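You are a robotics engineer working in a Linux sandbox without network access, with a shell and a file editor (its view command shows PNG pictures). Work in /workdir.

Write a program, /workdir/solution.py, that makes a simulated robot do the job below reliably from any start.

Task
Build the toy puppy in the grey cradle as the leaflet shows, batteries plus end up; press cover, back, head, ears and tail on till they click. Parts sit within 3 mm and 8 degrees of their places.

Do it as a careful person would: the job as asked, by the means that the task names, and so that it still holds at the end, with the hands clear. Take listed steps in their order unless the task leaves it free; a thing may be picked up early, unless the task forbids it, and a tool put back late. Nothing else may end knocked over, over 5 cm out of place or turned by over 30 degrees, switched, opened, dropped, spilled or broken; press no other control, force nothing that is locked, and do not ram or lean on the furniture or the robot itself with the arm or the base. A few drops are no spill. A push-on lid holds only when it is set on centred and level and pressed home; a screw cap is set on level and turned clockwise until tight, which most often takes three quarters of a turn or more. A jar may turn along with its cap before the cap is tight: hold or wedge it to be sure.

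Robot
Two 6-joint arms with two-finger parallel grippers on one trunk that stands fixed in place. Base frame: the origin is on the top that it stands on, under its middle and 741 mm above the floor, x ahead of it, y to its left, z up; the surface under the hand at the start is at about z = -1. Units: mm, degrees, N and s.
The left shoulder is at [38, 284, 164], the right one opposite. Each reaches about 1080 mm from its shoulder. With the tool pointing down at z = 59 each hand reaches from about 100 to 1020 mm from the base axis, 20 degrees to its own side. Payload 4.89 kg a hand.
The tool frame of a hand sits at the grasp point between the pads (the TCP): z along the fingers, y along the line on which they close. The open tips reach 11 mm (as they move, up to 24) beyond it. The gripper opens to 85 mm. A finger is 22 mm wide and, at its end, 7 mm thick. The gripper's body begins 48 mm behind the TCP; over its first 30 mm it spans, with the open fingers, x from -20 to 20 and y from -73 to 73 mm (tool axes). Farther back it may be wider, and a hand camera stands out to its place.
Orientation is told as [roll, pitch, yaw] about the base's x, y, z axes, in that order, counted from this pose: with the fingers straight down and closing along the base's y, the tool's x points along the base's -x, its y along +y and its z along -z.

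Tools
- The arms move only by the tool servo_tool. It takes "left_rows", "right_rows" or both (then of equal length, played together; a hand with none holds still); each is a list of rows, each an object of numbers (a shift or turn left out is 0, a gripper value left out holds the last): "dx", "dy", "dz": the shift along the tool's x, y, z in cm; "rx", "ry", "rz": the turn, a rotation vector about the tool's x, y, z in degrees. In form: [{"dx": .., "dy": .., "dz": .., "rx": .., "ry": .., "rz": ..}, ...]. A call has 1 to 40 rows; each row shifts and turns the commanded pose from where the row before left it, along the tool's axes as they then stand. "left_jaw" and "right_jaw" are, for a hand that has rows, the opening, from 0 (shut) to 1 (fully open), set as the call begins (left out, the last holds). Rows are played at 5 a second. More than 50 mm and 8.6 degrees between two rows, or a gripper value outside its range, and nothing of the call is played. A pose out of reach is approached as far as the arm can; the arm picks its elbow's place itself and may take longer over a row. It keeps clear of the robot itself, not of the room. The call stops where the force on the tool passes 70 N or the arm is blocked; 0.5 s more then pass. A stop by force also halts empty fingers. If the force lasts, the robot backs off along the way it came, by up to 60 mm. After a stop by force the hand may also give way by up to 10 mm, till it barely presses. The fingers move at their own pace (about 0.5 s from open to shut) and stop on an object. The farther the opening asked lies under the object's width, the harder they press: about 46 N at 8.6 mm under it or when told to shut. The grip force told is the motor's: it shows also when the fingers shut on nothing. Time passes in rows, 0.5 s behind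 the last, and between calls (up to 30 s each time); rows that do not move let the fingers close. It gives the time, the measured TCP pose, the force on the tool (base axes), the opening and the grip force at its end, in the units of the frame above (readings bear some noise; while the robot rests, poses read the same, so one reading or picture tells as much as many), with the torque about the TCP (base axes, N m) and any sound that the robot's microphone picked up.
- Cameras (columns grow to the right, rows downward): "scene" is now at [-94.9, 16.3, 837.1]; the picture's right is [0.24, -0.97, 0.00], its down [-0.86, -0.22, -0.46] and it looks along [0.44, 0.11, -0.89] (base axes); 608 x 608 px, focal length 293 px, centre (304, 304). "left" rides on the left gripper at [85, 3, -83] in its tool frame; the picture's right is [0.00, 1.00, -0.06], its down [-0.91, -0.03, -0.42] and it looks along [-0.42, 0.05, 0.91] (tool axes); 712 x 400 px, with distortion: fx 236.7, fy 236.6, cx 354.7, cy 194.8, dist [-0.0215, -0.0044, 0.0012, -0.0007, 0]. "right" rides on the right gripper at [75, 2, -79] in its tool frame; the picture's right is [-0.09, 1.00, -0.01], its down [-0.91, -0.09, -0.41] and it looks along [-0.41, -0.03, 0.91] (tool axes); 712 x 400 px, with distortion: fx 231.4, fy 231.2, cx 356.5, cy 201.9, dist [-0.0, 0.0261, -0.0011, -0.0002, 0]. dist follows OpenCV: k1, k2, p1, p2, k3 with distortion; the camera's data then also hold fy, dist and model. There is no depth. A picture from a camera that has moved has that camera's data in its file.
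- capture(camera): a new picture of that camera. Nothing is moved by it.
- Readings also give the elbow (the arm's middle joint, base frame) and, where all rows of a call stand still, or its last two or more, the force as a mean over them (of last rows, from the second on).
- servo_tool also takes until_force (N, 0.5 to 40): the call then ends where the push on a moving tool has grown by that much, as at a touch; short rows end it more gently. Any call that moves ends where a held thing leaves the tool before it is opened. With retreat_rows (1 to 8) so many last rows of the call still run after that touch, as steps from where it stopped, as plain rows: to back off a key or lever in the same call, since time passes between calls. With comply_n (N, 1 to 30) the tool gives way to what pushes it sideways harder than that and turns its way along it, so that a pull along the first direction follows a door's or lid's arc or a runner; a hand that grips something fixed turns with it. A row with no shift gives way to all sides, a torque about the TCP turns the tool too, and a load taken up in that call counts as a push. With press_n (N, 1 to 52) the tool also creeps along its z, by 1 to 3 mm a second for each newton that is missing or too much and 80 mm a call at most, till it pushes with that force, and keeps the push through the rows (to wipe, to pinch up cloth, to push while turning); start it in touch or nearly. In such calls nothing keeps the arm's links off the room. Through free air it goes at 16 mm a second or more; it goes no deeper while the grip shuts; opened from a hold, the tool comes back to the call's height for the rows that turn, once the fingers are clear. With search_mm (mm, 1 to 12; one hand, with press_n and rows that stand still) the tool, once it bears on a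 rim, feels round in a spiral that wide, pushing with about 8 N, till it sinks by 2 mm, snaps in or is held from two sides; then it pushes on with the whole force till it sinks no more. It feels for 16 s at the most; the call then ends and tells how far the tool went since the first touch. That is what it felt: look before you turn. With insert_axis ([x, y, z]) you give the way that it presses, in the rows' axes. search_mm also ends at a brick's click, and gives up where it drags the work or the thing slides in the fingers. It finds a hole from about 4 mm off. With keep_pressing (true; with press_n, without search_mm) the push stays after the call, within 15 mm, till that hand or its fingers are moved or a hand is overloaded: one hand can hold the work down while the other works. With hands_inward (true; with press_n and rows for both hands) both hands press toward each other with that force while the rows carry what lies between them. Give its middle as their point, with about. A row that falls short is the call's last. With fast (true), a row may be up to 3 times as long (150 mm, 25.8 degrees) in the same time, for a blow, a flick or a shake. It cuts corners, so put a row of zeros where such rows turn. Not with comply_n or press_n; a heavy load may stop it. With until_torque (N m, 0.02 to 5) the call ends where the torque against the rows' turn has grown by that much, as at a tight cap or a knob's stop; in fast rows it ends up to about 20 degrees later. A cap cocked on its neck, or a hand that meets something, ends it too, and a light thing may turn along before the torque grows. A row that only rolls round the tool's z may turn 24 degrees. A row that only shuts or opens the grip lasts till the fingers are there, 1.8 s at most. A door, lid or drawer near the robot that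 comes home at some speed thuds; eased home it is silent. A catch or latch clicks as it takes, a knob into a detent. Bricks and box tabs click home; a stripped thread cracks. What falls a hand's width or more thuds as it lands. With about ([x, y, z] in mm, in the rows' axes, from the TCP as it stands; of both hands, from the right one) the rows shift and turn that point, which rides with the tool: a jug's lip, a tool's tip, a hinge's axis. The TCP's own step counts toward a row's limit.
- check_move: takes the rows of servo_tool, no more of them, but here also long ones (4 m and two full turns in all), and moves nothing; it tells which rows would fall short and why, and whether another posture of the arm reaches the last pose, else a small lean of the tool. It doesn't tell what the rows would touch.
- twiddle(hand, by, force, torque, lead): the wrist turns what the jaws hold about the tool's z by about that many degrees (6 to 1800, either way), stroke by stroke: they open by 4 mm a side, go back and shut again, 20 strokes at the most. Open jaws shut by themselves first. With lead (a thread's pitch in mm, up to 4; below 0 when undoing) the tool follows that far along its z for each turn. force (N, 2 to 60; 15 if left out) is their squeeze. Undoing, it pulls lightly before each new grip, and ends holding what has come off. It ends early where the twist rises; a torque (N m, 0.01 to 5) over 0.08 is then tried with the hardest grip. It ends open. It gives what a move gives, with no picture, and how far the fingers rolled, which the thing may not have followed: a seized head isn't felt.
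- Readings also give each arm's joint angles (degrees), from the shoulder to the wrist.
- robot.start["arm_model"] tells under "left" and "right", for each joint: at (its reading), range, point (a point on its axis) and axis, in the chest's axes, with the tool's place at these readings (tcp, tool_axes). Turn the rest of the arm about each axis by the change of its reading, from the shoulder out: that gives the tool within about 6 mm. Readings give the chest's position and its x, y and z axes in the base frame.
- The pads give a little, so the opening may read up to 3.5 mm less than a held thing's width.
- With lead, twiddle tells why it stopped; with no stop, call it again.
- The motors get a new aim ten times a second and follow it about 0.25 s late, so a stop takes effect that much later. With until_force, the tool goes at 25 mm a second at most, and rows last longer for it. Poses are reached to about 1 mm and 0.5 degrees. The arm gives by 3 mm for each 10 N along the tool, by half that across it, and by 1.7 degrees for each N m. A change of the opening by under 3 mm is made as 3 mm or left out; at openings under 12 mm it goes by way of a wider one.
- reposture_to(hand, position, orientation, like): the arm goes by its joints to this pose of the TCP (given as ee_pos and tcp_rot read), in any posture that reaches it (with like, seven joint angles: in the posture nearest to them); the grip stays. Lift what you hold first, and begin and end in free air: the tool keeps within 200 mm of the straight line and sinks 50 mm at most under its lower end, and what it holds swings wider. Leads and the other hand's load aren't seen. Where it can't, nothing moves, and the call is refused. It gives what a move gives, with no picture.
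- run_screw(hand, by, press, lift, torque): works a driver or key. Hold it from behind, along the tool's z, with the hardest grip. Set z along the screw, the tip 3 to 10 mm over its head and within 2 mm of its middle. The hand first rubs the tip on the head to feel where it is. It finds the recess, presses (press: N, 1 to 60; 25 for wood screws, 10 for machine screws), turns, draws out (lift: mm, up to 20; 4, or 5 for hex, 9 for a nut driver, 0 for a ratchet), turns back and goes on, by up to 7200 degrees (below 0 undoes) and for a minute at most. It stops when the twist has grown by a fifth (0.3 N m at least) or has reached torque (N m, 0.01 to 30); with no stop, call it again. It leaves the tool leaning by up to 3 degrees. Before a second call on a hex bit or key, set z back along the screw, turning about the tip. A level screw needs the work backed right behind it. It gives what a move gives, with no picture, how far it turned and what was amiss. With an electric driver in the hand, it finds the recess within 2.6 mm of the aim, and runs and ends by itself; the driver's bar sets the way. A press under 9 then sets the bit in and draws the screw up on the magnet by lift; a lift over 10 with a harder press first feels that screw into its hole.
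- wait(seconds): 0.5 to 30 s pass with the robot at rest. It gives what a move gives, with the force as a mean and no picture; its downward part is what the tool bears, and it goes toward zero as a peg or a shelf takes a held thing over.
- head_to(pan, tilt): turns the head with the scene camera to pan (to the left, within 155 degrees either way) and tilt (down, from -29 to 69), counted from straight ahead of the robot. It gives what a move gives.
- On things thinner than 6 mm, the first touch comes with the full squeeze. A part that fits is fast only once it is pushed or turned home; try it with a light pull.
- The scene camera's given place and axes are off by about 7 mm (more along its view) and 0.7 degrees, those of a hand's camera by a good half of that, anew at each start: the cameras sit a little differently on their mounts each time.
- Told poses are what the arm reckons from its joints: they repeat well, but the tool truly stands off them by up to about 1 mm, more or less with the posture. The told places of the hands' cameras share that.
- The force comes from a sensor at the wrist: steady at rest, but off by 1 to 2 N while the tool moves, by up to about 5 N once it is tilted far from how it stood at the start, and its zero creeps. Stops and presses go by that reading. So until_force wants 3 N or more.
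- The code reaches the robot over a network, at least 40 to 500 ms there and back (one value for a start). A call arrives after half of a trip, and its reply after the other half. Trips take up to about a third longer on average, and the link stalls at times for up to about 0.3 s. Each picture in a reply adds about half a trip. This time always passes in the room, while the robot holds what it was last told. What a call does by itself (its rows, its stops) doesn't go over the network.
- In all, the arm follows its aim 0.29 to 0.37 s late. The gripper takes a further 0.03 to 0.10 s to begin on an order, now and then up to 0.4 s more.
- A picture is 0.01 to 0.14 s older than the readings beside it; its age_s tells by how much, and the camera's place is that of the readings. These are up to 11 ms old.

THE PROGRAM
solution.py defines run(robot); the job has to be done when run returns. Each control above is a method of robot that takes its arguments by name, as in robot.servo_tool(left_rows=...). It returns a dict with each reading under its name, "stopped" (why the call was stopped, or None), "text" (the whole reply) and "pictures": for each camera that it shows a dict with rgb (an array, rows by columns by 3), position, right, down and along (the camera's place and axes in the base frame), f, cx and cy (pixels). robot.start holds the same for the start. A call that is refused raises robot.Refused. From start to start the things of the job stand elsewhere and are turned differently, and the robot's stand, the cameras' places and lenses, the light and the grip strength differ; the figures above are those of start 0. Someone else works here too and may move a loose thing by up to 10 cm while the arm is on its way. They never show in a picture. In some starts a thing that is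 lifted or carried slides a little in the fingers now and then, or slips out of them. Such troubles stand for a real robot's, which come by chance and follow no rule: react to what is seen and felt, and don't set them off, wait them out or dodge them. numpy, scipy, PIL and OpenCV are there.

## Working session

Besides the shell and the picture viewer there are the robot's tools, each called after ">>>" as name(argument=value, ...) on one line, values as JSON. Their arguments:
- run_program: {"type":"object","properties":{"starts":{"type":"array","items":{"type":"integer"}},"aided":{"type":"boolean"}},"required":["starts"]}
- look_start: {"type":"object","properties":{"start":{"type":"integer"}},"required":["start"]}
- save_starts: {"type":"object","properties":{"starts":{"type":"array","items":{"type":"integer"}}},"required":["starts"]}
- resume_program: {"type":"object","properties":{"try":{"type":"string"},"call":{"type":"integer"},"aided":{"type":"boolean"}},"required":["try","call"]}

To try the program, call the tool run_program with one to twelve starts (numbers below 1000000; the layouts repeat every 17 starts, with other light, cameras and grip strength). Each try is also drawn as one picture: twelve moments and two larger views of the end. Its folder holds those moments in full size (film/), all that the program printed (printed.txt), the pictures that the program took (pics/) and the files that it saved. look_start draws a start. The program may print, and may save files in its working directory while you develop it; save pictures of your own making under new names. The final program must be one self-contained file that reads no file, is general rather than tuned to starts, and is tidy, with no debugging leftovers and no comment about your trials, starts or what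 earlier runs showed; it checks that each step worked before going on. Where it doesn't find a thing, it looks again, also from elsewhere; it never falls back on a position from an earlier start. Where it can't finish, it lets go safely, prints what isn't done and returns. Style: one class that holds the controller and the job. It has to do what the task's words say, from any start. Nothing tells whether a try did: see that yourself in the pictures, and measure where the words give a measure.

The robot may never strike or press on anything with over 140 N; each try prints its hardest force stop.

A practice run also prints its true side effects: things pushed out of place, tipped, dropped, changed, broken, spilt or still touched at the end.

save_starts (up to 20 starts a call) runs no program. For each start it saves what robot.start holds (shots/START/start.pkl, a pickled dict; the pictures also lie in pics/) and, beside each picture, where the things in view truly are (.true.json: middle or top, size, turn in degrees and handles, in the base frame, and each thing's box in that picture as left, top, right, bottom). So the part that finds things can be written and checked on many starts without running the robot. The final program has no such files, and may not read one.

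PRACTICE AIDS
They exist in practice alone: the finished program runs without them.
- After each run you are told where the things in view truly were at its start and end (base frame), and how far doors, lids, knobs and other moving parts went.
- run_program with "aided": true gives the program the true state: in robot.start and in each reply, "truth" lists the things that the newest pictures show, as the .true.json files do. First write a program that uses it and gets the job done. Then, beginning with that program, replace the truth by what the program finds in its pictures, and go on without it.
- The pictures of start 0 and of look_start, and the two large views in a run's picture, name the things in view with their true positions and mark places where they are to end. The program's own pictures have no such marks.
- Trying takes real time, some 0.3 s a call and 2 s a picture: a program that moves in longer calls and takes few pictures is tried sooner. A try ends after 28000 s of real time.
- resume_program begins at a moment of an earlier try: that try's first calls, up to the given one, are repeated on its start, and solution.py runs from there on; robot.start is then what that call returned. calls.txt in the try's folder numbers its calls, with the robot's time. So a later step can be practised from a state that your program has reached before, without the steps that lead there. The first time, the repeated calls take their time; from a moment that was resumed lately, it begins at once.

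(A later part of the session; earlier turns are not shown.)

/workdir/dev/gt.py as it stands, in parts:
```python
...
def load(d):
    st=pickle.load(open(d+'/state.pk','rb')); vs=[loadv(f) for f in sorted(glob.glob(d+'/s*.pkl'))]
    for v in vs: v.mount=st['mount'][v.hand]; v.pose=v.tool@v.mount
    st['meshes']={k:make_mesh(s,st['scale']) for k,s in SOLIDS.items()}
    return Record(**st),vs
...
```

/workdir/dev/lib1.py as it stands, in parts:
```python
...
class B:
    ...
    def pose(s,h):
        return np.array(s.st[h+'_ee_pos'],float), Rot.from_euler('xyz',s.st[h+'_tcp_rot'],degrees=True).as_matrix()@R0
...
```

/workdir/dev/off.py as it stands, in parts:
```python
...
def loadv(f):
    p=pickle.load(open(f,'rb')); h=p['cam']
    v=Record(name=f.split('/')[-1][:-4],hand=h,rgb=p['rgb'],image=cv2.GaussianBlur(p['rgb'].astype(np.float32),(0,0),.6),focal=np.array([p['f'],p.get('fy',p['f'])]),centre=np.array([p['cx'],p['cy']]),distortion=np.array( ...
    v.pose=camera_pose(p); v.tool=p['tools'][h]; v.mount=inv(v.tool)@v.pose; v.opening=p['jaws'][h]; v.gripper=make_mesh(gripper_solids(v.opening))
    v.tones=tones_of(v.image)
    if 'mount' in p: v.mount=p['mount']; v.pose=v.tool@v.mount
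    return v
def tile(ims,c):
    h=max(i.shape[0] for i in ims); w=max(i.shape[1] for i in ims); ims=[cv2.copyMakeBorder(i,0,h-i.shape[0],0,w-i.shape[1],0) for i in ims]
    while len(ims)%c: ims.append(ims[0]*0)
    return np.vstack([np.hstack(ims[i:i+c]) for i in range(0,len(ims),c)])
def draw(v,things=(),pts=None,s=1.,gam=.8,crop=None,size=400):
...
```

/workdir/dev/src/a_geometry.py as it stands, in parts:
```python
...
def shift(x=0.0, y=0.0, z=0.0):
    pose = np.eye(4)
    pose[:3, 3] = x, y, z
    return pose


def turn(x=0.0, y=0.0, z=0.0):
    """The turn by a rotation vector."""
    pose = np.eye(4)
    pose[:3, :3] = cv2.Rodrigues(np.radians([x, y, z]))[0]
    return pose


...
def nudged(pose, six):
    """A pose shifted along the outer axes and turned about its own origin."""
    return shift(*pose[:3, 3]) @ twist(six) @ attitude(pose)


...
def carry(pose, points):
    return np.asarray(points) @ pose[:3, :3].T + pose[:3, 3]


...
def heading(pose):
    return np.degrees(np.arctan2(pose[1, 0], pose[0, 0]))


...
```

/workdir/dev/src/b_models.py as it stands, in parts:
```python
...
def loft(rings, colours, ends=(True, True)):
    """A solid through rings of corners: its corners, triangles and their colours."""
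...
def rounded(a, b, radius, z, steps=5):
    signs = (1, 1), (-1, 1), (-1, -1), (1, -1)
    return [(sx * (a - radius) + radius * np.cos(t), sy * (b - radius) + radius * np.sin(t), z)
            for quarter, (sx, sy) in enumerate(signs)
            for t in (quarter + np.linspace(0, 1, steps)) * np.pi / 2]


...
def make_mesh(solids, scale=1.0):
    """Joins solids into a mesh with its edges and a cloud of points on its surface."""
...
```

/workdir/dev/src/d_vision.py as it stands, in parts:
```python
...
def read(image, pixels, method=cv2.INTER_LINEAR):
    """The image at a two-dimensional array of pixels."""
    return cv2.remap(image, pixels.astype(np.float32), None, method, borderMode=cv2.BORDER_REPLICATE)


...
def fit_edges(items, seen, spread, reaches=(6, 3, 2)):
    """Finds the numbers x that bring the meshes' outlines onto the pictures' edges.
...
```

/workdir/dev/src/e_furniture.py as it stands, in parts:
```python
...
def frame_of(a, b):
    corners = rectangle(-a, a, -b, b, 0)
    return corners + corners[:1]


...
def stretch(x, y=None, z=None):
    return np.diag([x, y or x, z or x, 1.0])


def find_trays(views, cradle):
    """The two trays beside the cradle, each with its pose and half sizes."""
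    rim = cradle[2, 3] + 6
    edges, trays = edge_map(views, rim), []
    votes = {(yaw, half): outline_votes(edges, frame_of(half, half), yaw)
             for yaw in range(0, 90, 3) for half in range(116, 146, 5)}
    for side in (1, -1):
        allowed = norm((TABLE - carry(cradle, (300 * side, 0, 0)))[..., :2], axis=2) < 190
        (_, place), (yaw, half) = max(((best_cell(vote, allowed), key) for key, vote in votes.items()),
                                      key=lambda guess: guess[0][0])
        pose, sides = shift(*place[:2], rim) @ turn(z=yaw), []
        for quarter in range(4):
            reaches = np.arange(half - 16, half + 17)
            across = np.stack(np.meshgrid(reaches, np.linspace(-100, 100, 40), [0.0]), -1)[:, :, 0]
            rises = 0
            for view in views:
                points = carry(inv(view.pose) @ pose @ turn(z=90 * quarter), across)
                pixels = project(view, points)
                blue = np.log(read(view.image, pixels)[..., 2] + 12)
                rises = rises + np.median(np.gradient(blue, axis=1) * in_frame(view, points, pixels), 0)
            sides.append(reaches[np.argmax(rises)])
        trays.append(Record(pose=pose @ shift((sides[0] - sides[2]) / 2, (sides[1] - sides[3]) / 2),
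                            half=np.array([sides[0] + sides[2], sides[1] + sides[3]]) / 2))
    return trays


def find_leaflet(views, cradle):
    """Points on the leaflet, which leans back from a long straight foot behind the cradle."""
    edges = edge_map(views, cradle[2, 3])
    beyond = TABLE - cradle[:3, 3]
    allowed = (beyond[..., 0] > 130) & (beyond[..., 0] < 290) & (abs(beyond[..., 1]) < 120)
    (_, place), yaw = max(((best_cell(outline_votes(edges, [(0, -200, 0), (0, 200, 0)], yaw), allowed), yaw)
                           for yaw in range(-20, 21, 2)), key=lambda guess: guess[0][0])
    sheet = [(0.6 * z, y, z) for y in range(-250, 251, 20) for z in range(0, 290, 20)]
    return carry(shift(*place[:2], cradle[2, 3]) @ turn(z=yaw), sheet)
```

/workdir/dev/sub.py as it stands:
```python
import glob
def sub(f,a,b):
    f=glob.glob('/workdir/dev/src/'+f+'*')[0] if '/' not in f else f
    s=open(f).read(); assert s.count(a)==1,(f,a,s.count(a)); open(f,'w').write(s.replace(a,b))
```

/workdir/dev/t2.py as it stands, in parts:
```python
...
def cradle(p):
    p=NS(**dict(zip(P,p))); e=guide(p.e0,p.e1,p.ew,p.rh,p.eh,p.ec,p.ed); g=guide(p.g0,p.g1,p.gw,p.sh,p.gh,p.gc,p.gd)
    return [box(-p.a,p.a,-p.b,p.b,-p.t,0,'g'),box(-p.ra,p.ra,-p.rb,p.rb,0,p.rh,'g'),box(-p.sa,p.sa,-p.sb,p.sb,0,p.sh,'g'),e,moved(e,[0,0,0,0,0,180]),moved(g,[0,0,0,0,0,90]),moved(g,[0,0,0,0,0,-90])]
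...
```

View /workdir/runs/014_start11/film.png

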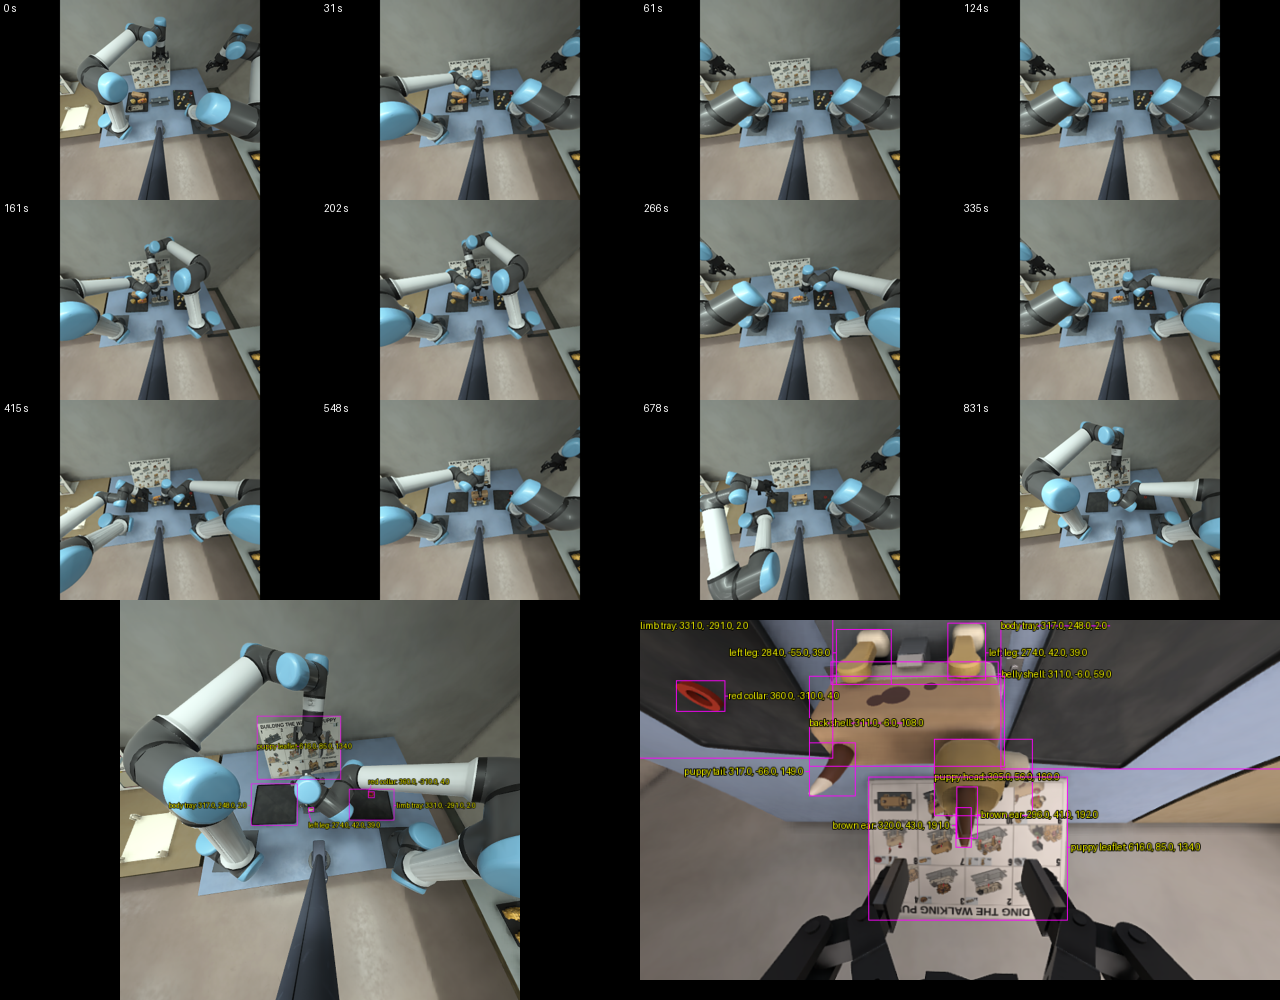

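```bash
cd /workdir && grep -E "#(161|250|273|341) " runs/014_start11/log.txt | cut -c1-200; cat > /tmp/v.py <<'E'
exec(open('dev/gt.py').read())
d='runs/014_start11/'
v=loadv(d+'s084.pkl'); t=[t for t in v.truth if t['name']=='limb tray'][0]; print(t)
T=shift(*t['centre'][:2],t['foot_top_z'][0])@turn(z=t['yaw']); a,b=np.array(t['size'][:2])/2
pts=carry(T,[p for i in range(4) for p in np.linspace(frame_of(a,b)[i],frame_of(a,b)[i+1],30)]+np.array([0,0,12.6]))
ims=[draw(v,pts=pts,crop=((425,-395,0),60),size=420,gam=.6),draw(loadv(d+'s103.pkl'),pts=pts,crop=((230,-385,0),60),size=420,gam=.6)]
for n in (99,105,101,106): ims.append(draw(loadv(d+'s%03d.pkl'%n),crop=((305,42,195),45),size=420))
cv2.imwrite('/tmp/o.png',tile(ims,3))
E
python3 /tmp/v.py
```

```text
   #161 t375 r 1 [266.2  38.   77.6] lean [ 0.3 -0.7] yaw -172.9 err [ 0.  -0.1  0. ] F [-0.31  0.84  0.65] w 35.6    
   #250 t574 l 1 [311.7  -7.3 105.1] lean [-0.1 -0. ] yaw 96.1 err [-0.1  0.2  0. ] F [-0.12  0.19  0.84] w 61.6    
   #273 t622 r 1 [317.8 -61.9 151.1] lean [-0.4 -0.2] yaw 96.2 err [-0.1  0.1  0.2] F [-0.14  1.07  0.59] w 24.4    
   #341 t770 r 1 [295.   42.1 207. ] lean [0.2 0.5] yaw 6.1 err [-0.2 -0.6  0.3] F [-0.34  0.35  0.24] w 19.2    
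{'name': 'limb tray', 'centre': [331.0, -291.0, 2.0], 'size': [244.0, 253.0, 14.0], 'yaw': -92.0, 'tilt': 0, 'foot_top_z': [-5.0, 8.0]}
```

View /tmp/o.png

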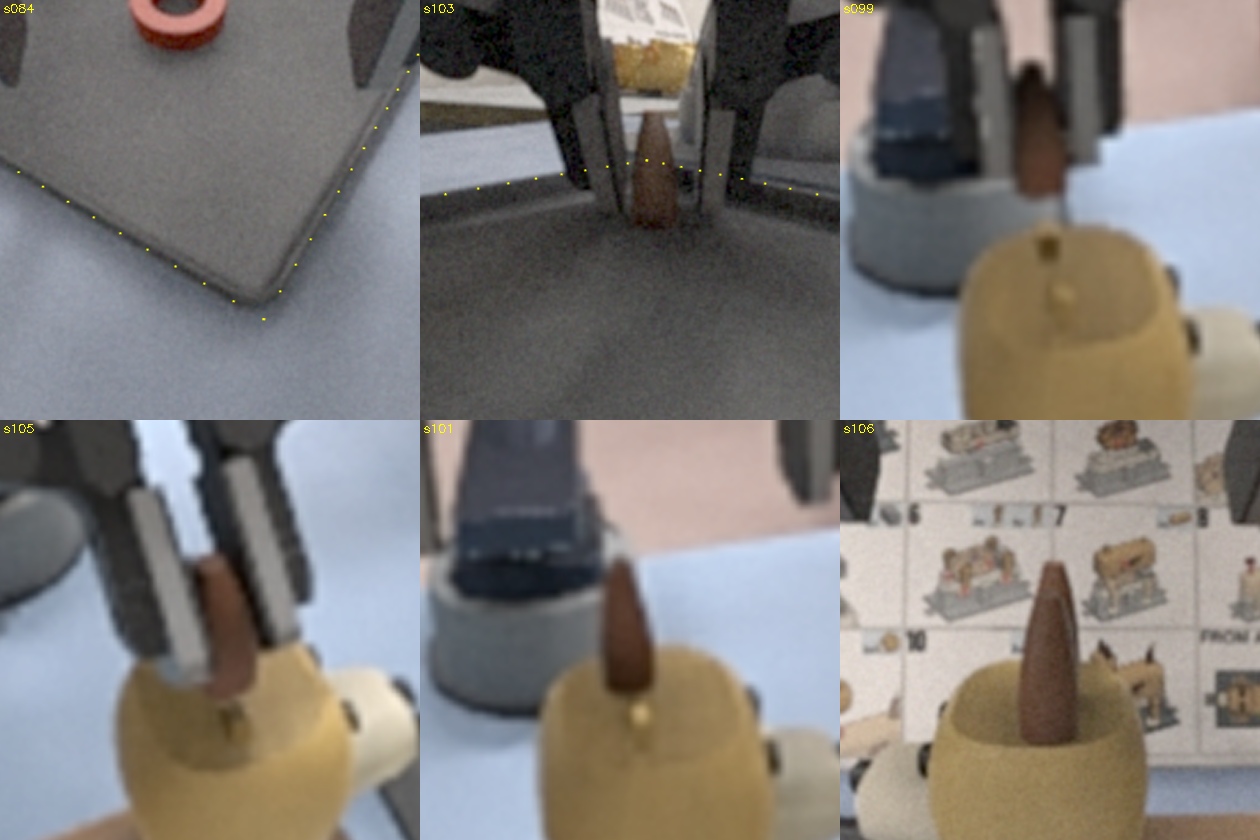

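```bash
cd /workdir && grep -E "#(25[1-9]|27[4-9]|280|34[2-9]|350) t" runs/014_start11/log.txt | sed 's/  */ /g' | cut -c1-120; python3 - <<'E'
exec(open('/workdir/dev/sub.py').read())
s=open('/workdir/dev/src/e_furniture.py').read()
a=s.index("        pose, sides = shift(*place[:2], rim)"); b=s.index('def find_leaflet')
s=s[:a]+'''        trays.append(Record(pose=shift(*place[:2], cradle[2, 3] - 7) @ turn(z=yaw), half=np.array([half, half])))
        fit_tray(trays[-1], views, (8, 6, 4, 3))
    return trays


def tray_mesh(half):
    profile = (0, 0), (0, 12.6), (4, 12.6), (4, 4)
    return make_mesh([loft([rounded(*half - inset, 8 - inset, z, 3) for inset, z in profile], 'black')])


def fit_tray(tray, views, reaches):
    """Corrects a tray's pose and size by where its grey meets the table's blue."""
    mesh = tray_mesh(tray.half)
    blues = [Record(**{**vars(view), 'image': 100 * view.tones[..., [1, 2, 2]]}) for view in views]
    fit = fit_edges([(view, mesh, ()) for view in blues],
                    lambda x: [inv(view.pose) @ nudged(tray.pose, x) @ stretch(*1 + x[6:] / tray.half, 1)
                               for view in views], [8, 8, 0, 0, 0, 3, 8, 8], reaches)
    tray.pose, tray.half = nudged(tray.pose, fit.x), tray.half + fit.x[6:]
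    tray.rim = carry(tray.pose, np.vstack([np.linspace(a, b, 80) + [0, 0, 12.3] for inset in (1, 4)
                                           for a, b in itertools.pairwise(frame_of(*tray.half - inset))]))


'''+s[b:]
open('/workdir/dev/src/e_furniture.py','w').write(s)
E
cat > /tmp/v.py <<'E'
exec(open('dev/gt.py').read())
for d in sys.argv[1:]:
    st,vs=load(d); tr={t['name']:t for v in vs for t in v.truth if 'tray' in t['name']}
    trays=find_trays(vs[:2],st.cradle.pose); out=d[9:]
    for i,T in enumerate(trays):
        t=min(tr.values(),key=lambda t:abs(t['centre'][1]-T.pose[1,3]))
        e=lambda:str(np.r_[T.pose[:2,3]-t['centre'][:2],(heading(T.pose)-t['yaw']+45)%90-45,np.sort(T.half)-np.array(t['size'][:2])/2].round(1))
        out+=' '+t['name'][:4]+e(); fit_tray(T,vs[-8:][4*i:4*i+4],(6,4,3,2)); out+=e()
    print(out); s=pickle.load(open(d+'/state.pk','rb')); s['trays']=trays; s['furniture']=find_leaflet(vs[:2],st.cradle.pose); pickle.dump(s,open(d+'/state.pk','wb'))
E
ls -d runs/01[12]_start* | OMP_NUM_THREADS=1 xargs -P2 -n7 python3 /tmp/v.py | sed 's/  */ /g'; python3 --version
```

```text
 #251 t576 l 8 [311.6 -7.1 175.1] lean [-0.1 -0. ] yaw 96.1 err [ -0.8 0.7 -16.2] F [ 0.1 0. -0.3] w 61.6 NOT 
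 #252 t577 l 1 [310.8 -6.4 158.9] lean [-0.1 -0. ] yaw 96.1 err [ 0.1 -0.1 -0.1] F [-0.08 -0.2 -0.1 ] w 76.8 
 #255 t584 l 25 [400. 560. 360.] lean [0. 0.] yaw 0.0 err [-1.5 1.2 -2.6] F [0.11 0.22 0.52] w 76.8 NOT 
 #256 t589 r 22 [ 364.9 -366.3 88.1] lean [0. 0.] yaw 80.0 err [-0.5 0.1 0. ] F [-0.52 0.16 -0.01] w 76.5 
 #258 t590 r 1 [ 364.4 -366.2 88.1] lean [0. 0.] yaw 80.0 err [0. 0. 0.] F [-0.37 0.75 0.08] w 29.1 
 #259 t593 r 13 [ 365.2 -366.1 28.1] lean [0. 0.] yaw 79.3 err [ 0.6 -0.2 0.4] F [-0.6 0.8 0.1] w 29.1 {'until_force': 5
 #274 t624 r 7 [317.7 -61.8 216.3] lean [-0.4 -0.1] yaw 96.3 err [ -0.7 -1.3 -17.9] F [ 0. 0.8 -0.1] w 24.4 NOT 
 #275 t625 r 1 [317. -63.1 198.4] lean [-0.4 -0.2] yaw 96.3 err [ 0.1 0.1 -0.1] F [ 0.08 0.83 -0.37] w 76.5 
 #278 t633 l 19 [400. 560. 360.] lean [0. 0.] yaw 0.0 err [ 0.2 -0.2 0.6] F [0.09 0.69 0.47] w 76.8 
 #279 t637 r 18 [ 410.2 -380.4 53.4] lean [0. 0.] yaw 120.0 err [0.5 0.3 0.3] F [-0.3 0.7 0.5] w 76.5 
 #342 t771 r 5 [294.8 41.5 252.3] lean [-0.1 0.6] yaw 6.0 err [ -0.1 0. -19.7] F [-0.3 0.3 -0.6] w 19.2 NOT 
 #343 t773 r 1 [294.7 41.5 232.6] lean [-0. 1.] yaw 6.0 err [ 0.1 0. -0.2] F [-0.25 0.34 -0.52] w 76.0 
 #346 t781 l 29 [400. 560. 360.] lean [0. 0.] yaw 0.0 err [-0.8 -0.2 -0.3] F [-0.05 0.48 0.44] w 76.8 
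 #347 t788 r 30 [ 237.4 -368. 76. ] lean [-27.2 26.6] yaw -134.4 err [ 0.9 0.3 -1. ] F [ 0.7 0.7 -0.4] w 76.0 
 #349 t789 r 1 [ 238.3 -367.7 75. ] lean [-27.3 26.6] yaw -134.4 err [0. 0.1 0.2] F [ 0.41 0.95 -0.57] w 19.2 
 #350 t792 r 10 [ 236.5 -368.6 26. ] lean [-25.7 28. ] yaw -137.5 err [-1. 0.6 -0.1] F [ 0.4 1.3 -0.5] w 19.2 {'until_fo
start4 limb[ 1.5 -0.6 0.5 -0.9 -2.3][ 0.1 -0.3 0.3 -1.6 -1.9] body[ 3.3 0.1 -0.6 -3.4 0.2][ 2.5 -0.3 -0.5 -2.1 -0.8]
start5 body[ 1.7 1.3 -0.3 -2.3 -2.4][-0.2 -0.3 -0.2 -0.6 -1.6] limb[ 1.4 3.6 0. 0.2 -3.2][ 1. -0.1 -0. -0.1 -1.4]
start6 limb[ 1.7 -2.2 0.4 -1.1 -1. ][ 2.3 -0.5 0.4 -1.1 1. ] body[ 1.5 -0.2 -0.1 -3.5 -1.5][ 0.8 -1.5 0. -1.4 -1.7]
start7 limb[ 0.8 -1. 0.4 -2. -2.4][-0.4 -0.3 0.5 -1.8 -1.8] body[ 2.8 -1.2 -0.4 -4.1 1.8][ 3.6 -1.6 -0.1 -2.7 1.5]
start8 limb[-0.2 -2.3 0.3 -0.7 -3.4][ 1. -1.2 0.4 0.5 -2.1] body[ 9.7 -1.3 0.9 -2.4 -1.3][ 4.7 -0.1 0.2 -1.6 -2.5]
start9 body[ 0.8 -0.4 -0.3 0.6 -2.2][ 0.4 -0.1 -0.4 -2.3 -2.7] limb[ 1.3 3.5 0.4 0.1 -2. ][-0.2 0.6 0.2 -0.6 -1.8]
start16 body[ 4.3 -0.5 0.1 -3.3 -0.3][ 3. -1.5 0.1 -2.6 0.8] limb[ 2.1 -0.2 0.4 -1.3 -1.3][ 1.9 -0.4 0.4 -1.3 -0.2]
start0 body[ 7.4 1. -0.6 -1.2 5. ][ 3.1 0.5 0.1 -1.8 2.5] limb[-0.1 0.4 0.2 -2.6 -3. ][ 0.2 -0.7 -0.1 -2.9 -1.5]
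start1 body[ 1.2 -1.9 -0.2 -3.4 -2.1][ 1.1 -0.1 -0.1 -1.8 -2.2] limb[ 0.3 0.2 0.3 -4.5 -4.2][ 1.3 -1.1 0.4 -1.8 -1.2]
start10 body[ 1.4 -2.2 0. -1.1 0.1][ 1.8 -0.1 -0.1 -1.2 0.3] limb[ 1.3 3.6 -0.2 -2.8 -5.3][ 1.4 0.9 -0.1 -0.9 -3.3]
start11 body[ 1.9 -1. -0.2 0.1 -1.9][ 1.9 -0.9 -0. -2.1 -0.3] limb[ 1.7 1.8 0.5 -1.8 -2.9][ 1.2 -0.5 0.4 -1.7 -2.3]
start2 body[ 0.9 -0.5 0.3 0.9 -2.3][ 0.7 -0.4 -0.2 1.8 -2.5] limb[ 0.3 4.3 0.2 1.3 -2.4][-0.1 -0.3 0.5 -0.1 -1.1]
start3 body[ 0.9 -1. 0.8 -4. -2.5][ 0.5 0.2 0.5 -1.3 -1.5] limb[ 1.5 -0.2 -0.2 -4.5 -2.3][-0.8 -0.6 -0.5 -2.3 -1.9]
Python 3.13.15
```

```bash
cd /workdir && python3 - <<'E'
exec(open('/workdir/dev/sub.py').read())
s=open('/workdir/dev/src/e_furniture.py').read()
a=s.index("def tray_mesh"); b=s.index('def fit_tray')
s=s[:a]+s[b:]
open('/workdir/dev/src/e_furniture.py','w').write(s)
sub('e_','''    mesh = tray_mesh(tray.half)
''','''    mesh = make_mesh([loft([rounded(*tray.half, 8, z, 3) for z in (0, 12.6)], 'black')])
    mesh.sharp[:] = False
''')
sub('e_','fit_tray(tray, views, reaches)','fit_tray(tray, views, reaches, parts=())')
sub('e_','(view, mesh, ()) for view in blues','(view, mesh, parts) for view in blues')
sub('/tmp/v.py','(6,4,3,2))',"(6,4,3,2),[Record(mesh=st.meshes[k],pose=P) for k,P,*_ in pickle.load(open(d+'/gt.pk','rb'))])")
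E
ls -d runs/01[12]_start* | OMP_NUM_THREADS=1 xargs -P2 -n7 python3 /tmp/v.py | sed 's/  */ /g'
```

```text
start4 limb[-1.1 2.4 0.4 -5.8 -4.3][ 0. 0.9 0.2 -3.1 -3.2] body[-0.4 -0.4 -0.6 -4. -3.8][ 0.2 -0.3 -0.3 -2.3 -3.3]
start5 body[ 1.3 -0.5 -0.4 -4.3 -2.8][ 1.7 0.2 -0.3 -3.3 -3.2] limb[-0. -0.9 -0. -4.9 -4.9][ 2.9 -0.7 0.1 -3.1 -3.2]
start6 limb[-1.4 -0.7 0.4 -3.6 -3.5][-1.1 -1.3 0.4 -1.7 -2.5] body[ 0.5 -0.7 -0. -4.6 -2.7][-0.4 -1.7 0.1 -1.5 -3.4]
start7 limb[-0.9 -2.4 0.4 -4.3 -4.2][ 1.4 -1.8 0.4 -3.2 -3.5] body[ 1.5 -1. -0.3 -4.6 -2.4][ 0.5 -0.5 -0.4 -4.6 -3.6]
start8 limb[ 1.2 1. 0.3 -6.1 -3.9][ 0.5 -0.4 0.2 -3.1 -3.1] body[ 9.8 -0.8 0.1 -3.9 -3.8][ 5.5 -1.5 0. -3.6 -8. ]
start9 body[-0.3 -0.5 -0.4 -3.1 -3.7][ 0.4 -0.3 -0.3 -2.5 -2.9] limb[-0.4 12.1 0.3 1.1 2.8][1.2 9.8 0.2 1.8 3.5]
start16 body[ 3.6 -2. 0.1 -5.6 -1.8][ 1.1 -0.8 -0.1 -4.9 -4. ] limb[ 0.3 -2.6 0.4 -3.5 -3.4][ 0.6 -2.1 0.4 -3.2 -3.1]
start0 body[ 6.7 1.7 0.3 -3.2 3.5][ 0.6 -0.2 -0. -2.2 -2.2] limb[-0.6 0. -0.1 -5.5 -4.1][ 0.7 -0.4 0.1 -3.3 -4.6]
start1 body[-0.8 -0.3 -0.2 -4.1 -4.9][-1.1 0. 0. -3. -5.3] limb[-0.7 0.4 0.3 -5.5 -5.1][-1.5 -1. 0.6 -3.9 -3.3]
start10 body[-0.9 1.8 -0.1 -5.5 -3.5][-0.7 0.8 0. -3.6 -4.3] limb[ 0.5 1.5 -0.2 -4.9 -5.4][ 0.6 -1.2 0. -3.1 -3.8]
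start11 body[-0.1 -0.7 -0.1 -3.7 -3.9][ 0.6 -0.9 -0.1 -2.7 -2.6] limb[ 0.4 -1.7 0.3 -6.2 -4.3][ 1.4 -1.2 0.1 -2.9 -2.7]
start2 body[-0.5 0.3 -0. -3.7 -4.1][ 0.7 -0.4 -0.1 -2.4 -2.6] limb[-0.2 -0.8 0.6 -5. -4.4][ 2.3 -1. 0.5 -3.2 -3.4]
start3 body[ 2. -0.9 0.5 -6.9 -3.9][ 2.1 -0.6 0.5 -4.5 -3.3] limb[ 0.1 -0.3 -0.4 -5.1 -4.6][ 0.3 -0.7 -0.6 -2.7 -3.3]
```

```bash
cd /workdir; ls dev dev/src; wc -l dev/src/*; cat dev/mk.sh; cat dev/src/a_geometry.py dev/src/b_models.py
```

```text
dev:
c14.pk
dbg.py
ds.py
feas.py
fit2_back.txt
fit2_belly.txt
fit2_gearbox.txt
fit2_head.txt
fit2_leg.txt
fit_back.txt
fit_battery.txt
fit_belly.txt
fit_cover.txt
fit_cradle.txt
fit_ear.txt
fit_gearbox.txt
fit_head.txt
fit_leg.txt
fit_tail.txt
fitreach.py
gt.py
lg.sh
lib0.py
lib1.py
mk.sh
mont.py
off.py
shp.py
shp2.py
shp3.py
shp4.py
src
sub.py
t1.py
t2.py
t3.py
t4.py
t5.py
t6.py
tr.py
vis0.py
x1.py
x2.py
x3.py

dev/src:
a_geometry.py
b_models.py
c_arm.py
d_vision.py
e_furniture.py
f_finding.py
g_parts.py
m_robot.py
n_seeing.py
o_planning.py
p_job.py
   74 dev/src/a_geometry.py
  212 dev/src/b_models.py
  130 dev/src/c_arm.py
  151 dev/src/d_vision.py
  108 dev/src/e_furniture.py
   79 dev/src/f_finding.py
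   38 dev/src/g_parts.py
  239 dev/src/m_robot.py
   94 dev/src/n_seeing.py
   79 dev/src/o_planning.py
   62 dev/src/p_job.py
 1266 total
#!/bin/bash
cd /workdir; cat dev/src/[a-y]_*.py dev/dbg.py $1 > solution.py; python3 -m py_compile solution.py; python3 -m pyflakes solution.py 2>/dev/null | head
"""Builds the toy puppy in its cradle.

Every part has a small mesh model. The hand cameras are calibrated on the cradle and on
the fingers; parts are found by matching the models' colours and edges in the pictures.
Each part is looked at again before it is gripped, measured in the fingers, lined up with
its seat, put in by feel and checked by camera before the next one is fetched.
Lengths are in mm, angles in degrees, poses are 4 x 4 matrices.
"""
import itertools
from types import SimpleNamespace as Record

import cv2
import numpy as np
from numpy.linalg import inv, norm
from scipy.spatial import KDTree
from scipy.spatial.distance import cdist
from scipy.spatial.transform import Rotation


# ---------------------------------------------------------------------------- geometry

def shift(x=0.0, y=0.0, z=0.0):
    pose = np.eye(4)
    pose[:3, 3] = x, y, z
    return pose


def turn(x=0.0, y=0.0, z=0.0):
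    """The turn by a rotation vector."""
    pose = np.eye(4)
    pose[:3, :3] = cv2.Rodrigues(np.radians([x, y, z]))[0]
    return pose


def twist(six):
    return shift(*six[:3]) @ turn(*six[3:6])


def nudged(pose, six):
    """A pose shifted along the outer axes and turned about its own origin."""
    return shift(*pose[:3, 3]) @ twist(six) @ attitude(pose)


def attitude(pose):
    return shift(*-pose[:3, 3]) @ pose


def rotation_vector(pose):
    return Rotation.from_matrix(pose[:3, :3]).as_rotvec(degrees=True)


def carry(pose, points):
    return np.asarray(points) @ pose[:3, :3].T + pose[:3, 3]


def unit(vectors):
    return vectors / (norm(vectors, axis=-1, keepdims=True) + 1e-12)


def wrap(angle):
    return (angle + 180) % 360 - 180


def heading(pose):
    return np.degrees(np.arctan2(pose[1, 0], pose[0, 0]))


def swing(start, end):
    """The rotation vector of the shortest turn from one direction to another."""
    axis = np.cross(start, end)
    angle = np.degrees(np.arctan2(norm(axis), np.dot(start, end)))
    return angle * (unit(axis) if norm(axis) > 1e-9 else np.array([1.0, 0.0, 0.0]))


# ------------------------------------------------------------------------------ meshes

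def loft(rings, colours, ends=(True, True)):
    """A solid through rings of corners: its corners, triangles and their colours."""
    rings = np.array(rings, float)
    count, size = rings.shape[:2]
    colours = colours.split() if ' ' in colours else [colours] * (count - 1)
    corners, faces, paints = list(rings.reshape(-1, 3)), [], []
    around = [(i, (i + 1) % size) for i in range(size)]
    for ring, (i, j) in itertools.product(range(count - 1), around):
        a, b = ring * size + i, ring * size + j
        faces += [(a, b, b + size), (a, b + size, a + size)]
        paints += [colours[ring]] * 2
    for ring, closed in zip((0, count - 1), ends):
        if closed:
            first, middle = ring * size, len(corners)
            corners.append(rings[ring].mean(0))
            faces += [(first + i, first + j, middle)[::1 if ring else -1] for i, j in around]
            paints += [colours[-1 if ring else 0]] * size
    return np.array(corners), np.array(faces), paints


def rectangle(x0, x1, y0, y1, z):
    return [(x0, y0, z), (x1, y0, z), (x1, y1, z), (x0, y1, z)]


def rounded(a, b, radius, z, steps=5):
    signs = (1, 1), (-1, 1), (-1, -1), (1, -1)
    return [(sx * (a - radius) + radius * np.cos(t), sy * (b - radius) + radius * np.sin(t), z)
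            for quarter, (sx, sy) in enumerate(signs)
            for t in (quarter + np.linspace(0, 1, steps)) * np.pi / 2]


def oval(a, b, z, x=0.0, y=0.0, power=2.0, steps=20):
    t = np.arange(steps) * 2 * np.pi / steps
    r = (abs(np.cos(t)) ** power + abs(np.sin(t)) ** power) ** (-1 / power)
    return np.c_[x + a * r * np.cos(t), y + b * r * np.sin(t), np.full(steps, z)]


def placed(pose, solid):
    corners, faces, paints = solid
    return carry(pose, corners), faces, paints


def paired(*solids):
    """The solids and their copies half a turn round."""
    return list(solids) + [placed(turn(z=180), solid) for solid in solids]


def box(x0, x1, y0, y1, z0, z1, colour):
    return loft([rectangle(x0, x1, y0, y1, z) for z in (z0, z1)], colour)


def spindle(profile, colours, x=0.0, y=0.0, steps=20, ends=(True, True)):
    return loft([oval(r, r, z, x, y, steps=steps) for r, z in profile], colours, ends)


def slab(outline, ys, colours):
    """An outline in x and z, drawn out along y."""
    return placed(turn(x=90), loft([[(p[0], p[1], -y) for p in outline] for y in ys[::-1]], colours))


def disc(x, z, radius, y0, y1, colour, steps=16):
    return slab(oval(radius, radius, 0, x, z, steps=steps), (y0, y1), colour)


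def peg(x, y, a, b, z0, z1, chamfer, lead):
    return loft([rectangle(x - a + e, x + a - e, y - b + e, y + b - e, z)
                 for e, z in ((0, z0), (0, z1 - lead), (chamfer, z1))], 'tan')


def bead(x, y, z):
    return spindle([(5 * np.cos(t), z + 5 * np.sin(t)) for t in np.linspace(-1.3, 1.3, 5)],
                   'black', x, y, 10)


def cradle_solids():
    def guide(inner, outer):
        return loft([rectangle(inner + e, outer, -12, 12, z)
                     for e, z in ((0, RAIL), (0, 51), (3, 55))], 'white')
    return [box(-104.1, 104.1, -56.1, 56.1, -7, 0, 'grey'),
            box(-95.4, 95.4, -15.5, 15.5, 0, RAIL, 'grey'),
            *paired(guide(85.4, 94.5), placed(turn(z=90), guide(29.4, 36.5)),
                    box(-13.7, 13.7, 15.5, 36.4, 0, RAIL, 'grey'))]


def belly_solids():
    def rim(a, b, radius):
        notch = (6.8, 29.9), (4.4, 25.8), (4.39, 17.4), (-4.39, 17.4), (-4.4, 25.8), (-6.8, 29.9)
        plain = rounded(a, b, radius, 29.9)
        half = plain[:5] + [(x + dx, b, z) for x in (52, -52) for dx, z in notch] + plain[5:10]
        return np.vstack([half, np.array(half) * [-1, -1, 1]])
    outer, inner = rim(85, 29, 12.3), rim(81.9, 25.9, 9.2)
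    return [loft([outer * [1, 1, 0], outer, inner, inner * [1, 1, 0] + [0, 0, 3]], 'cream'),
            box(-73.9, -52.1, -18.8, 18.8, 3, 37.7, 'black'),
            *[spindle([(7.7, 37.7), (7.7, 37.75)], 'black', -63, y) for y in (8.6, -8.6)],
            *paired(spindle([(5, 3), (5, 37), (2.6, 41.3)], 'cream', 16.5, steps=12),
                    box(19, 31, 23.2, 25.6, 3, 35.9, 'cream'),
                    box(-31, -19, 23.2, 25.6, 3, 35.9, 'cream'),
                    box(79.1, 81.6, -8, 8, 3, 35.9, 'cream'))]


def gearbox_solids():
    bosses = ((-49.5, 39.8), (-45.5, 63.8), (2.5, 71.8), (21.5, 69.8), (43.5, 59.8), (50, 35.9),
              (35.5, 13.9), (16.5, 8))
    casing = ((7.8, 7.4), (38.5, 14.1), (45.4, 23.4), (50.4, 44.2), (49.7, 56.9), (37.5, 64.7),
              (29.7, 71.2), (-1.2, 75.4), (-8.1, 72), (-36, 69), (-42.5, 69.7), (-50.8, 59.6),
              (-47.5, 35.9), (7, 36))
    wheels = ((23.6, 39.9, 25.3, -11.9, 0), (23.6, 39.9, 18.3, -14.9, 0), (-18.5, 56.2, 14.7, -12.9, 0),
              (-41.6, 48.1, 6.9, -14.1, 0), (32.8, 30.2, 13, 0, 12.3), (-34.5, 49.9, 11.4, 0, 12.7))
    return [slab(casing, (-9.5, 9.5), 'orange'),
            *[disc(x, z, 4.2, -12.8, 12.8, 'orange', 8) for x, z in bosses],
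            *[disc(*wheel, 'orange') for wheel in wheels],
            box(-46.5, 8, -13.2, 13.2, 0, 36.4, 'orange'),
            box(-22.5, -8.5, -13.5, 12.7, 73.7, 78.7, 'orange'),
            box(18.9, 27.6, 9.5, 22.2, 50.9, 63.9, 'orange'),
            box(8, 18.5, 9.5, 21, 52.3, 64.5, 'metal'),
            box(-11.6, 6.8, 9.5, 15.6, 66.4, 69.4, 'pink'),
            disc(-3.4, 59.7, 7.9, 9.5, 19.4, 'pink', 12),
            disc(23.6, 39.9, 6.4, -17.7, 0, 'green', 12)]


def battery_solids():
    return [spindle([(7.1, z) for z in (0, 35.3, 46.7, 48.3)], 'green yellow metal'),
            spindle([(2.6, 48.3), (2.6, 50)], 'metal', steps=12)]


def cover_solids():
    outside = [rounded(11.5, 20, 3.4, z) for z in (0, 19)]
    return [loft([rounded(8, 16.5, 0.3, z) for z in (16, 0)] + outside, 'grey')]


def leg_solids(inward):
    """A leg whose hip pin points along +y (inward 1) or -y (inward -1)."""
    hip = spindle([(13, -6), (15, -4), (15, 4), (13, 6)], 'tan', 0, HIP, 24)
    paw = (16.8, 10.9, 0), (17.1, 11.5, 3), (17, 11.2, 8), (14.7, 9.3, 12.5), (11.8, 7, 14.8)
    return [placed(turn(x=90), hip),
            loft([rounded(a, 5.5, 2, z, 2) for a, z in ((9.4, 14.8), (11.9, 52))], 'tan', (True, False)),
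            disc(0, HIP, 4, *sorted((6 * inward, 10.3 * inward)), 'tan', 12),
            disc(0, HIP, 6.8, *sorted((10.3 * inward, 12.2 * inward)), 'tan'),
            loft([oval(a, b, z, 4.9, power=3, steps=24) for a, b, z in paw], 'cream')]


def back_solids():
    profile = (0, 0), (0, 45.2), (1.8, 53), (4.5, 57.5), (7.3, 60.5), (12.2, 62)
    return [loft([rounded(85 - e, 29, 11.6 - e / 2, z) * np.array([1, 1 - e / 29, 1])
                  for e, z in profile], 'tan'),
            peg(55, 0, 7, 7, 62, 84, 2, 3), peg(-60, 0, 4, 4, 62, 70, 1.2, 2),
            *[disc(x, z, r, -29.1 - r / 100, 29.1 + r / 100, 'brown', 20)
              for x, z, r in ((-8, 26, 13), (-24, 33, 8), (22, 15, 6))]]


def tail_solids():
    rings = (9.4, 0, 0), (8.4, -0.3, 12), (6.8, -2.4, 25), (6.2, -6.5, 35), (4.2, -11.2, 43), (2, -14, 47)
    return [loft([oval(r, r, z, x) for r, x, z in rings], 'brown brown brown cream cream')]


def collar_solids():
    profile = (10.5, 0), (17, 0), (17, 10), (10.5, 10), (10.5, 0), (11, 0)
    return [spindle(profile, 'red', steps=28, ends=(False, False))]


def head_solids():
    skull = ((19, 19.4, 0), (25.3, 24.6, 7), (27.4, 26.6, 15), (27.4, 27.1, 23), (27.1, 27, 31),
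             (24.8, 25.9, 39), (20.4, 23.2, 44.9))
    snout = (16.3, 11.8, 24), (14.9, 11.4, 38), (12.6, 9.2, 45.1)
    return [loft([oval(a, b, z, power=3, steps=28) for a, b, z in skull], 'tan'),
            *[peg(-3, y, 2.5, 4, 44.9, 51.8, 1, 1.7) for y in (13, -13)],
            placed(turn(z=90) @ turn(x=90),
                   loft([oval(a, b, x, 0, 14.8, power=3) for a, b, x in snout], 'cream')),
            bead(46.3, 0, 19.7), bead(24.1, 10.5, 32.6), bead(24.1, -10.5, 32.6)]


def ear_solids():
    rings = (6.5, 9.3, 0), (6.5, 10.4, 8), (5.7, 9.6, 16), (4.3, 6.4, 24), (2.5, 2.9, 30)
    return [loft([oval(a, b, z, power=3.2, steps=24) for a, b, z in rings], 'brown')]


RAIL = 40.9
HIP = 61.8
SOLIDS = {
    'cradle': cradle_solids(), 'belly': belly_solids(), 'gearbox': gearbox_solids(),
    'battery': battery_solids(), 'cover': cover_solids(), 'left leg': leg_solids(-1),
    'right leg': leg_solids(1), 'back': back_solids(), 'tail': tail_solids(),
    'collar': collar_solids(), 'head': head_solids(), 'ear': ear_solids()}


def make_mesh(solids, scale=1.0):
    """Joins solids into a mesh with its edges and a cloud of points on its surface."""
    firsts = np.cumsum([0] + [len(solid[0]) for solid in solids])
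    corners = scale * np.vstack([solid[0] for solid in solids])
    faces = np.vstack([solid[1] + first for solid, first in zip(solids, firsts)])
    paints = np.array([paint for solid in solids for paint in solid[2]])
    a, b, c = corners[faces].transpose(1, 0, 2)
    normals = np.cross(b - a, c - a)
    areas = np.cumsum(norm(normals, axis=1)) / 2
    normals = unit(normals)
    owner = {(face[i - 1], face[i]): n for n, face in enumerate(faces.tolist()) for i in range(3)}
    edges = np.array([(i, j, n, owner[j, i]) for (i, j), n in owner.items()
                      if i < j and (j, i) in owner])
    flatness = (normals[edges[:, 2]] * normals[edges[:, 3]]).sum(1)
    sharp = (flatness < 0.8) | (paints[edges[:, 2]] != paints[edges[:, 3]])
    kept = sharp | (flatness < 0.99999)
    count = int(np.clip(areas[-1] / 20, 300, 2500))
    under = np.searchsorted(areas, (np.arange(count) + 0.5) / count * areas[-1])
    weights = np.random.default_rng(0).dirichlet([1, 1, 1], count)
    return Record(corners=corners, faces=faces, normals=normals, paints=paints,
                  offsets=(normals * a).sum(1), edges=edges[kept], sharp=sharp[kept],
                  cloud=np.einsum('ij,ijk->ik', weights, corners[faces[under]]), under=under,
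                  middle=(corners.min(0) + corners.max(0)) / 2, half=np.ptp(corners, axis=0) / 2)
```

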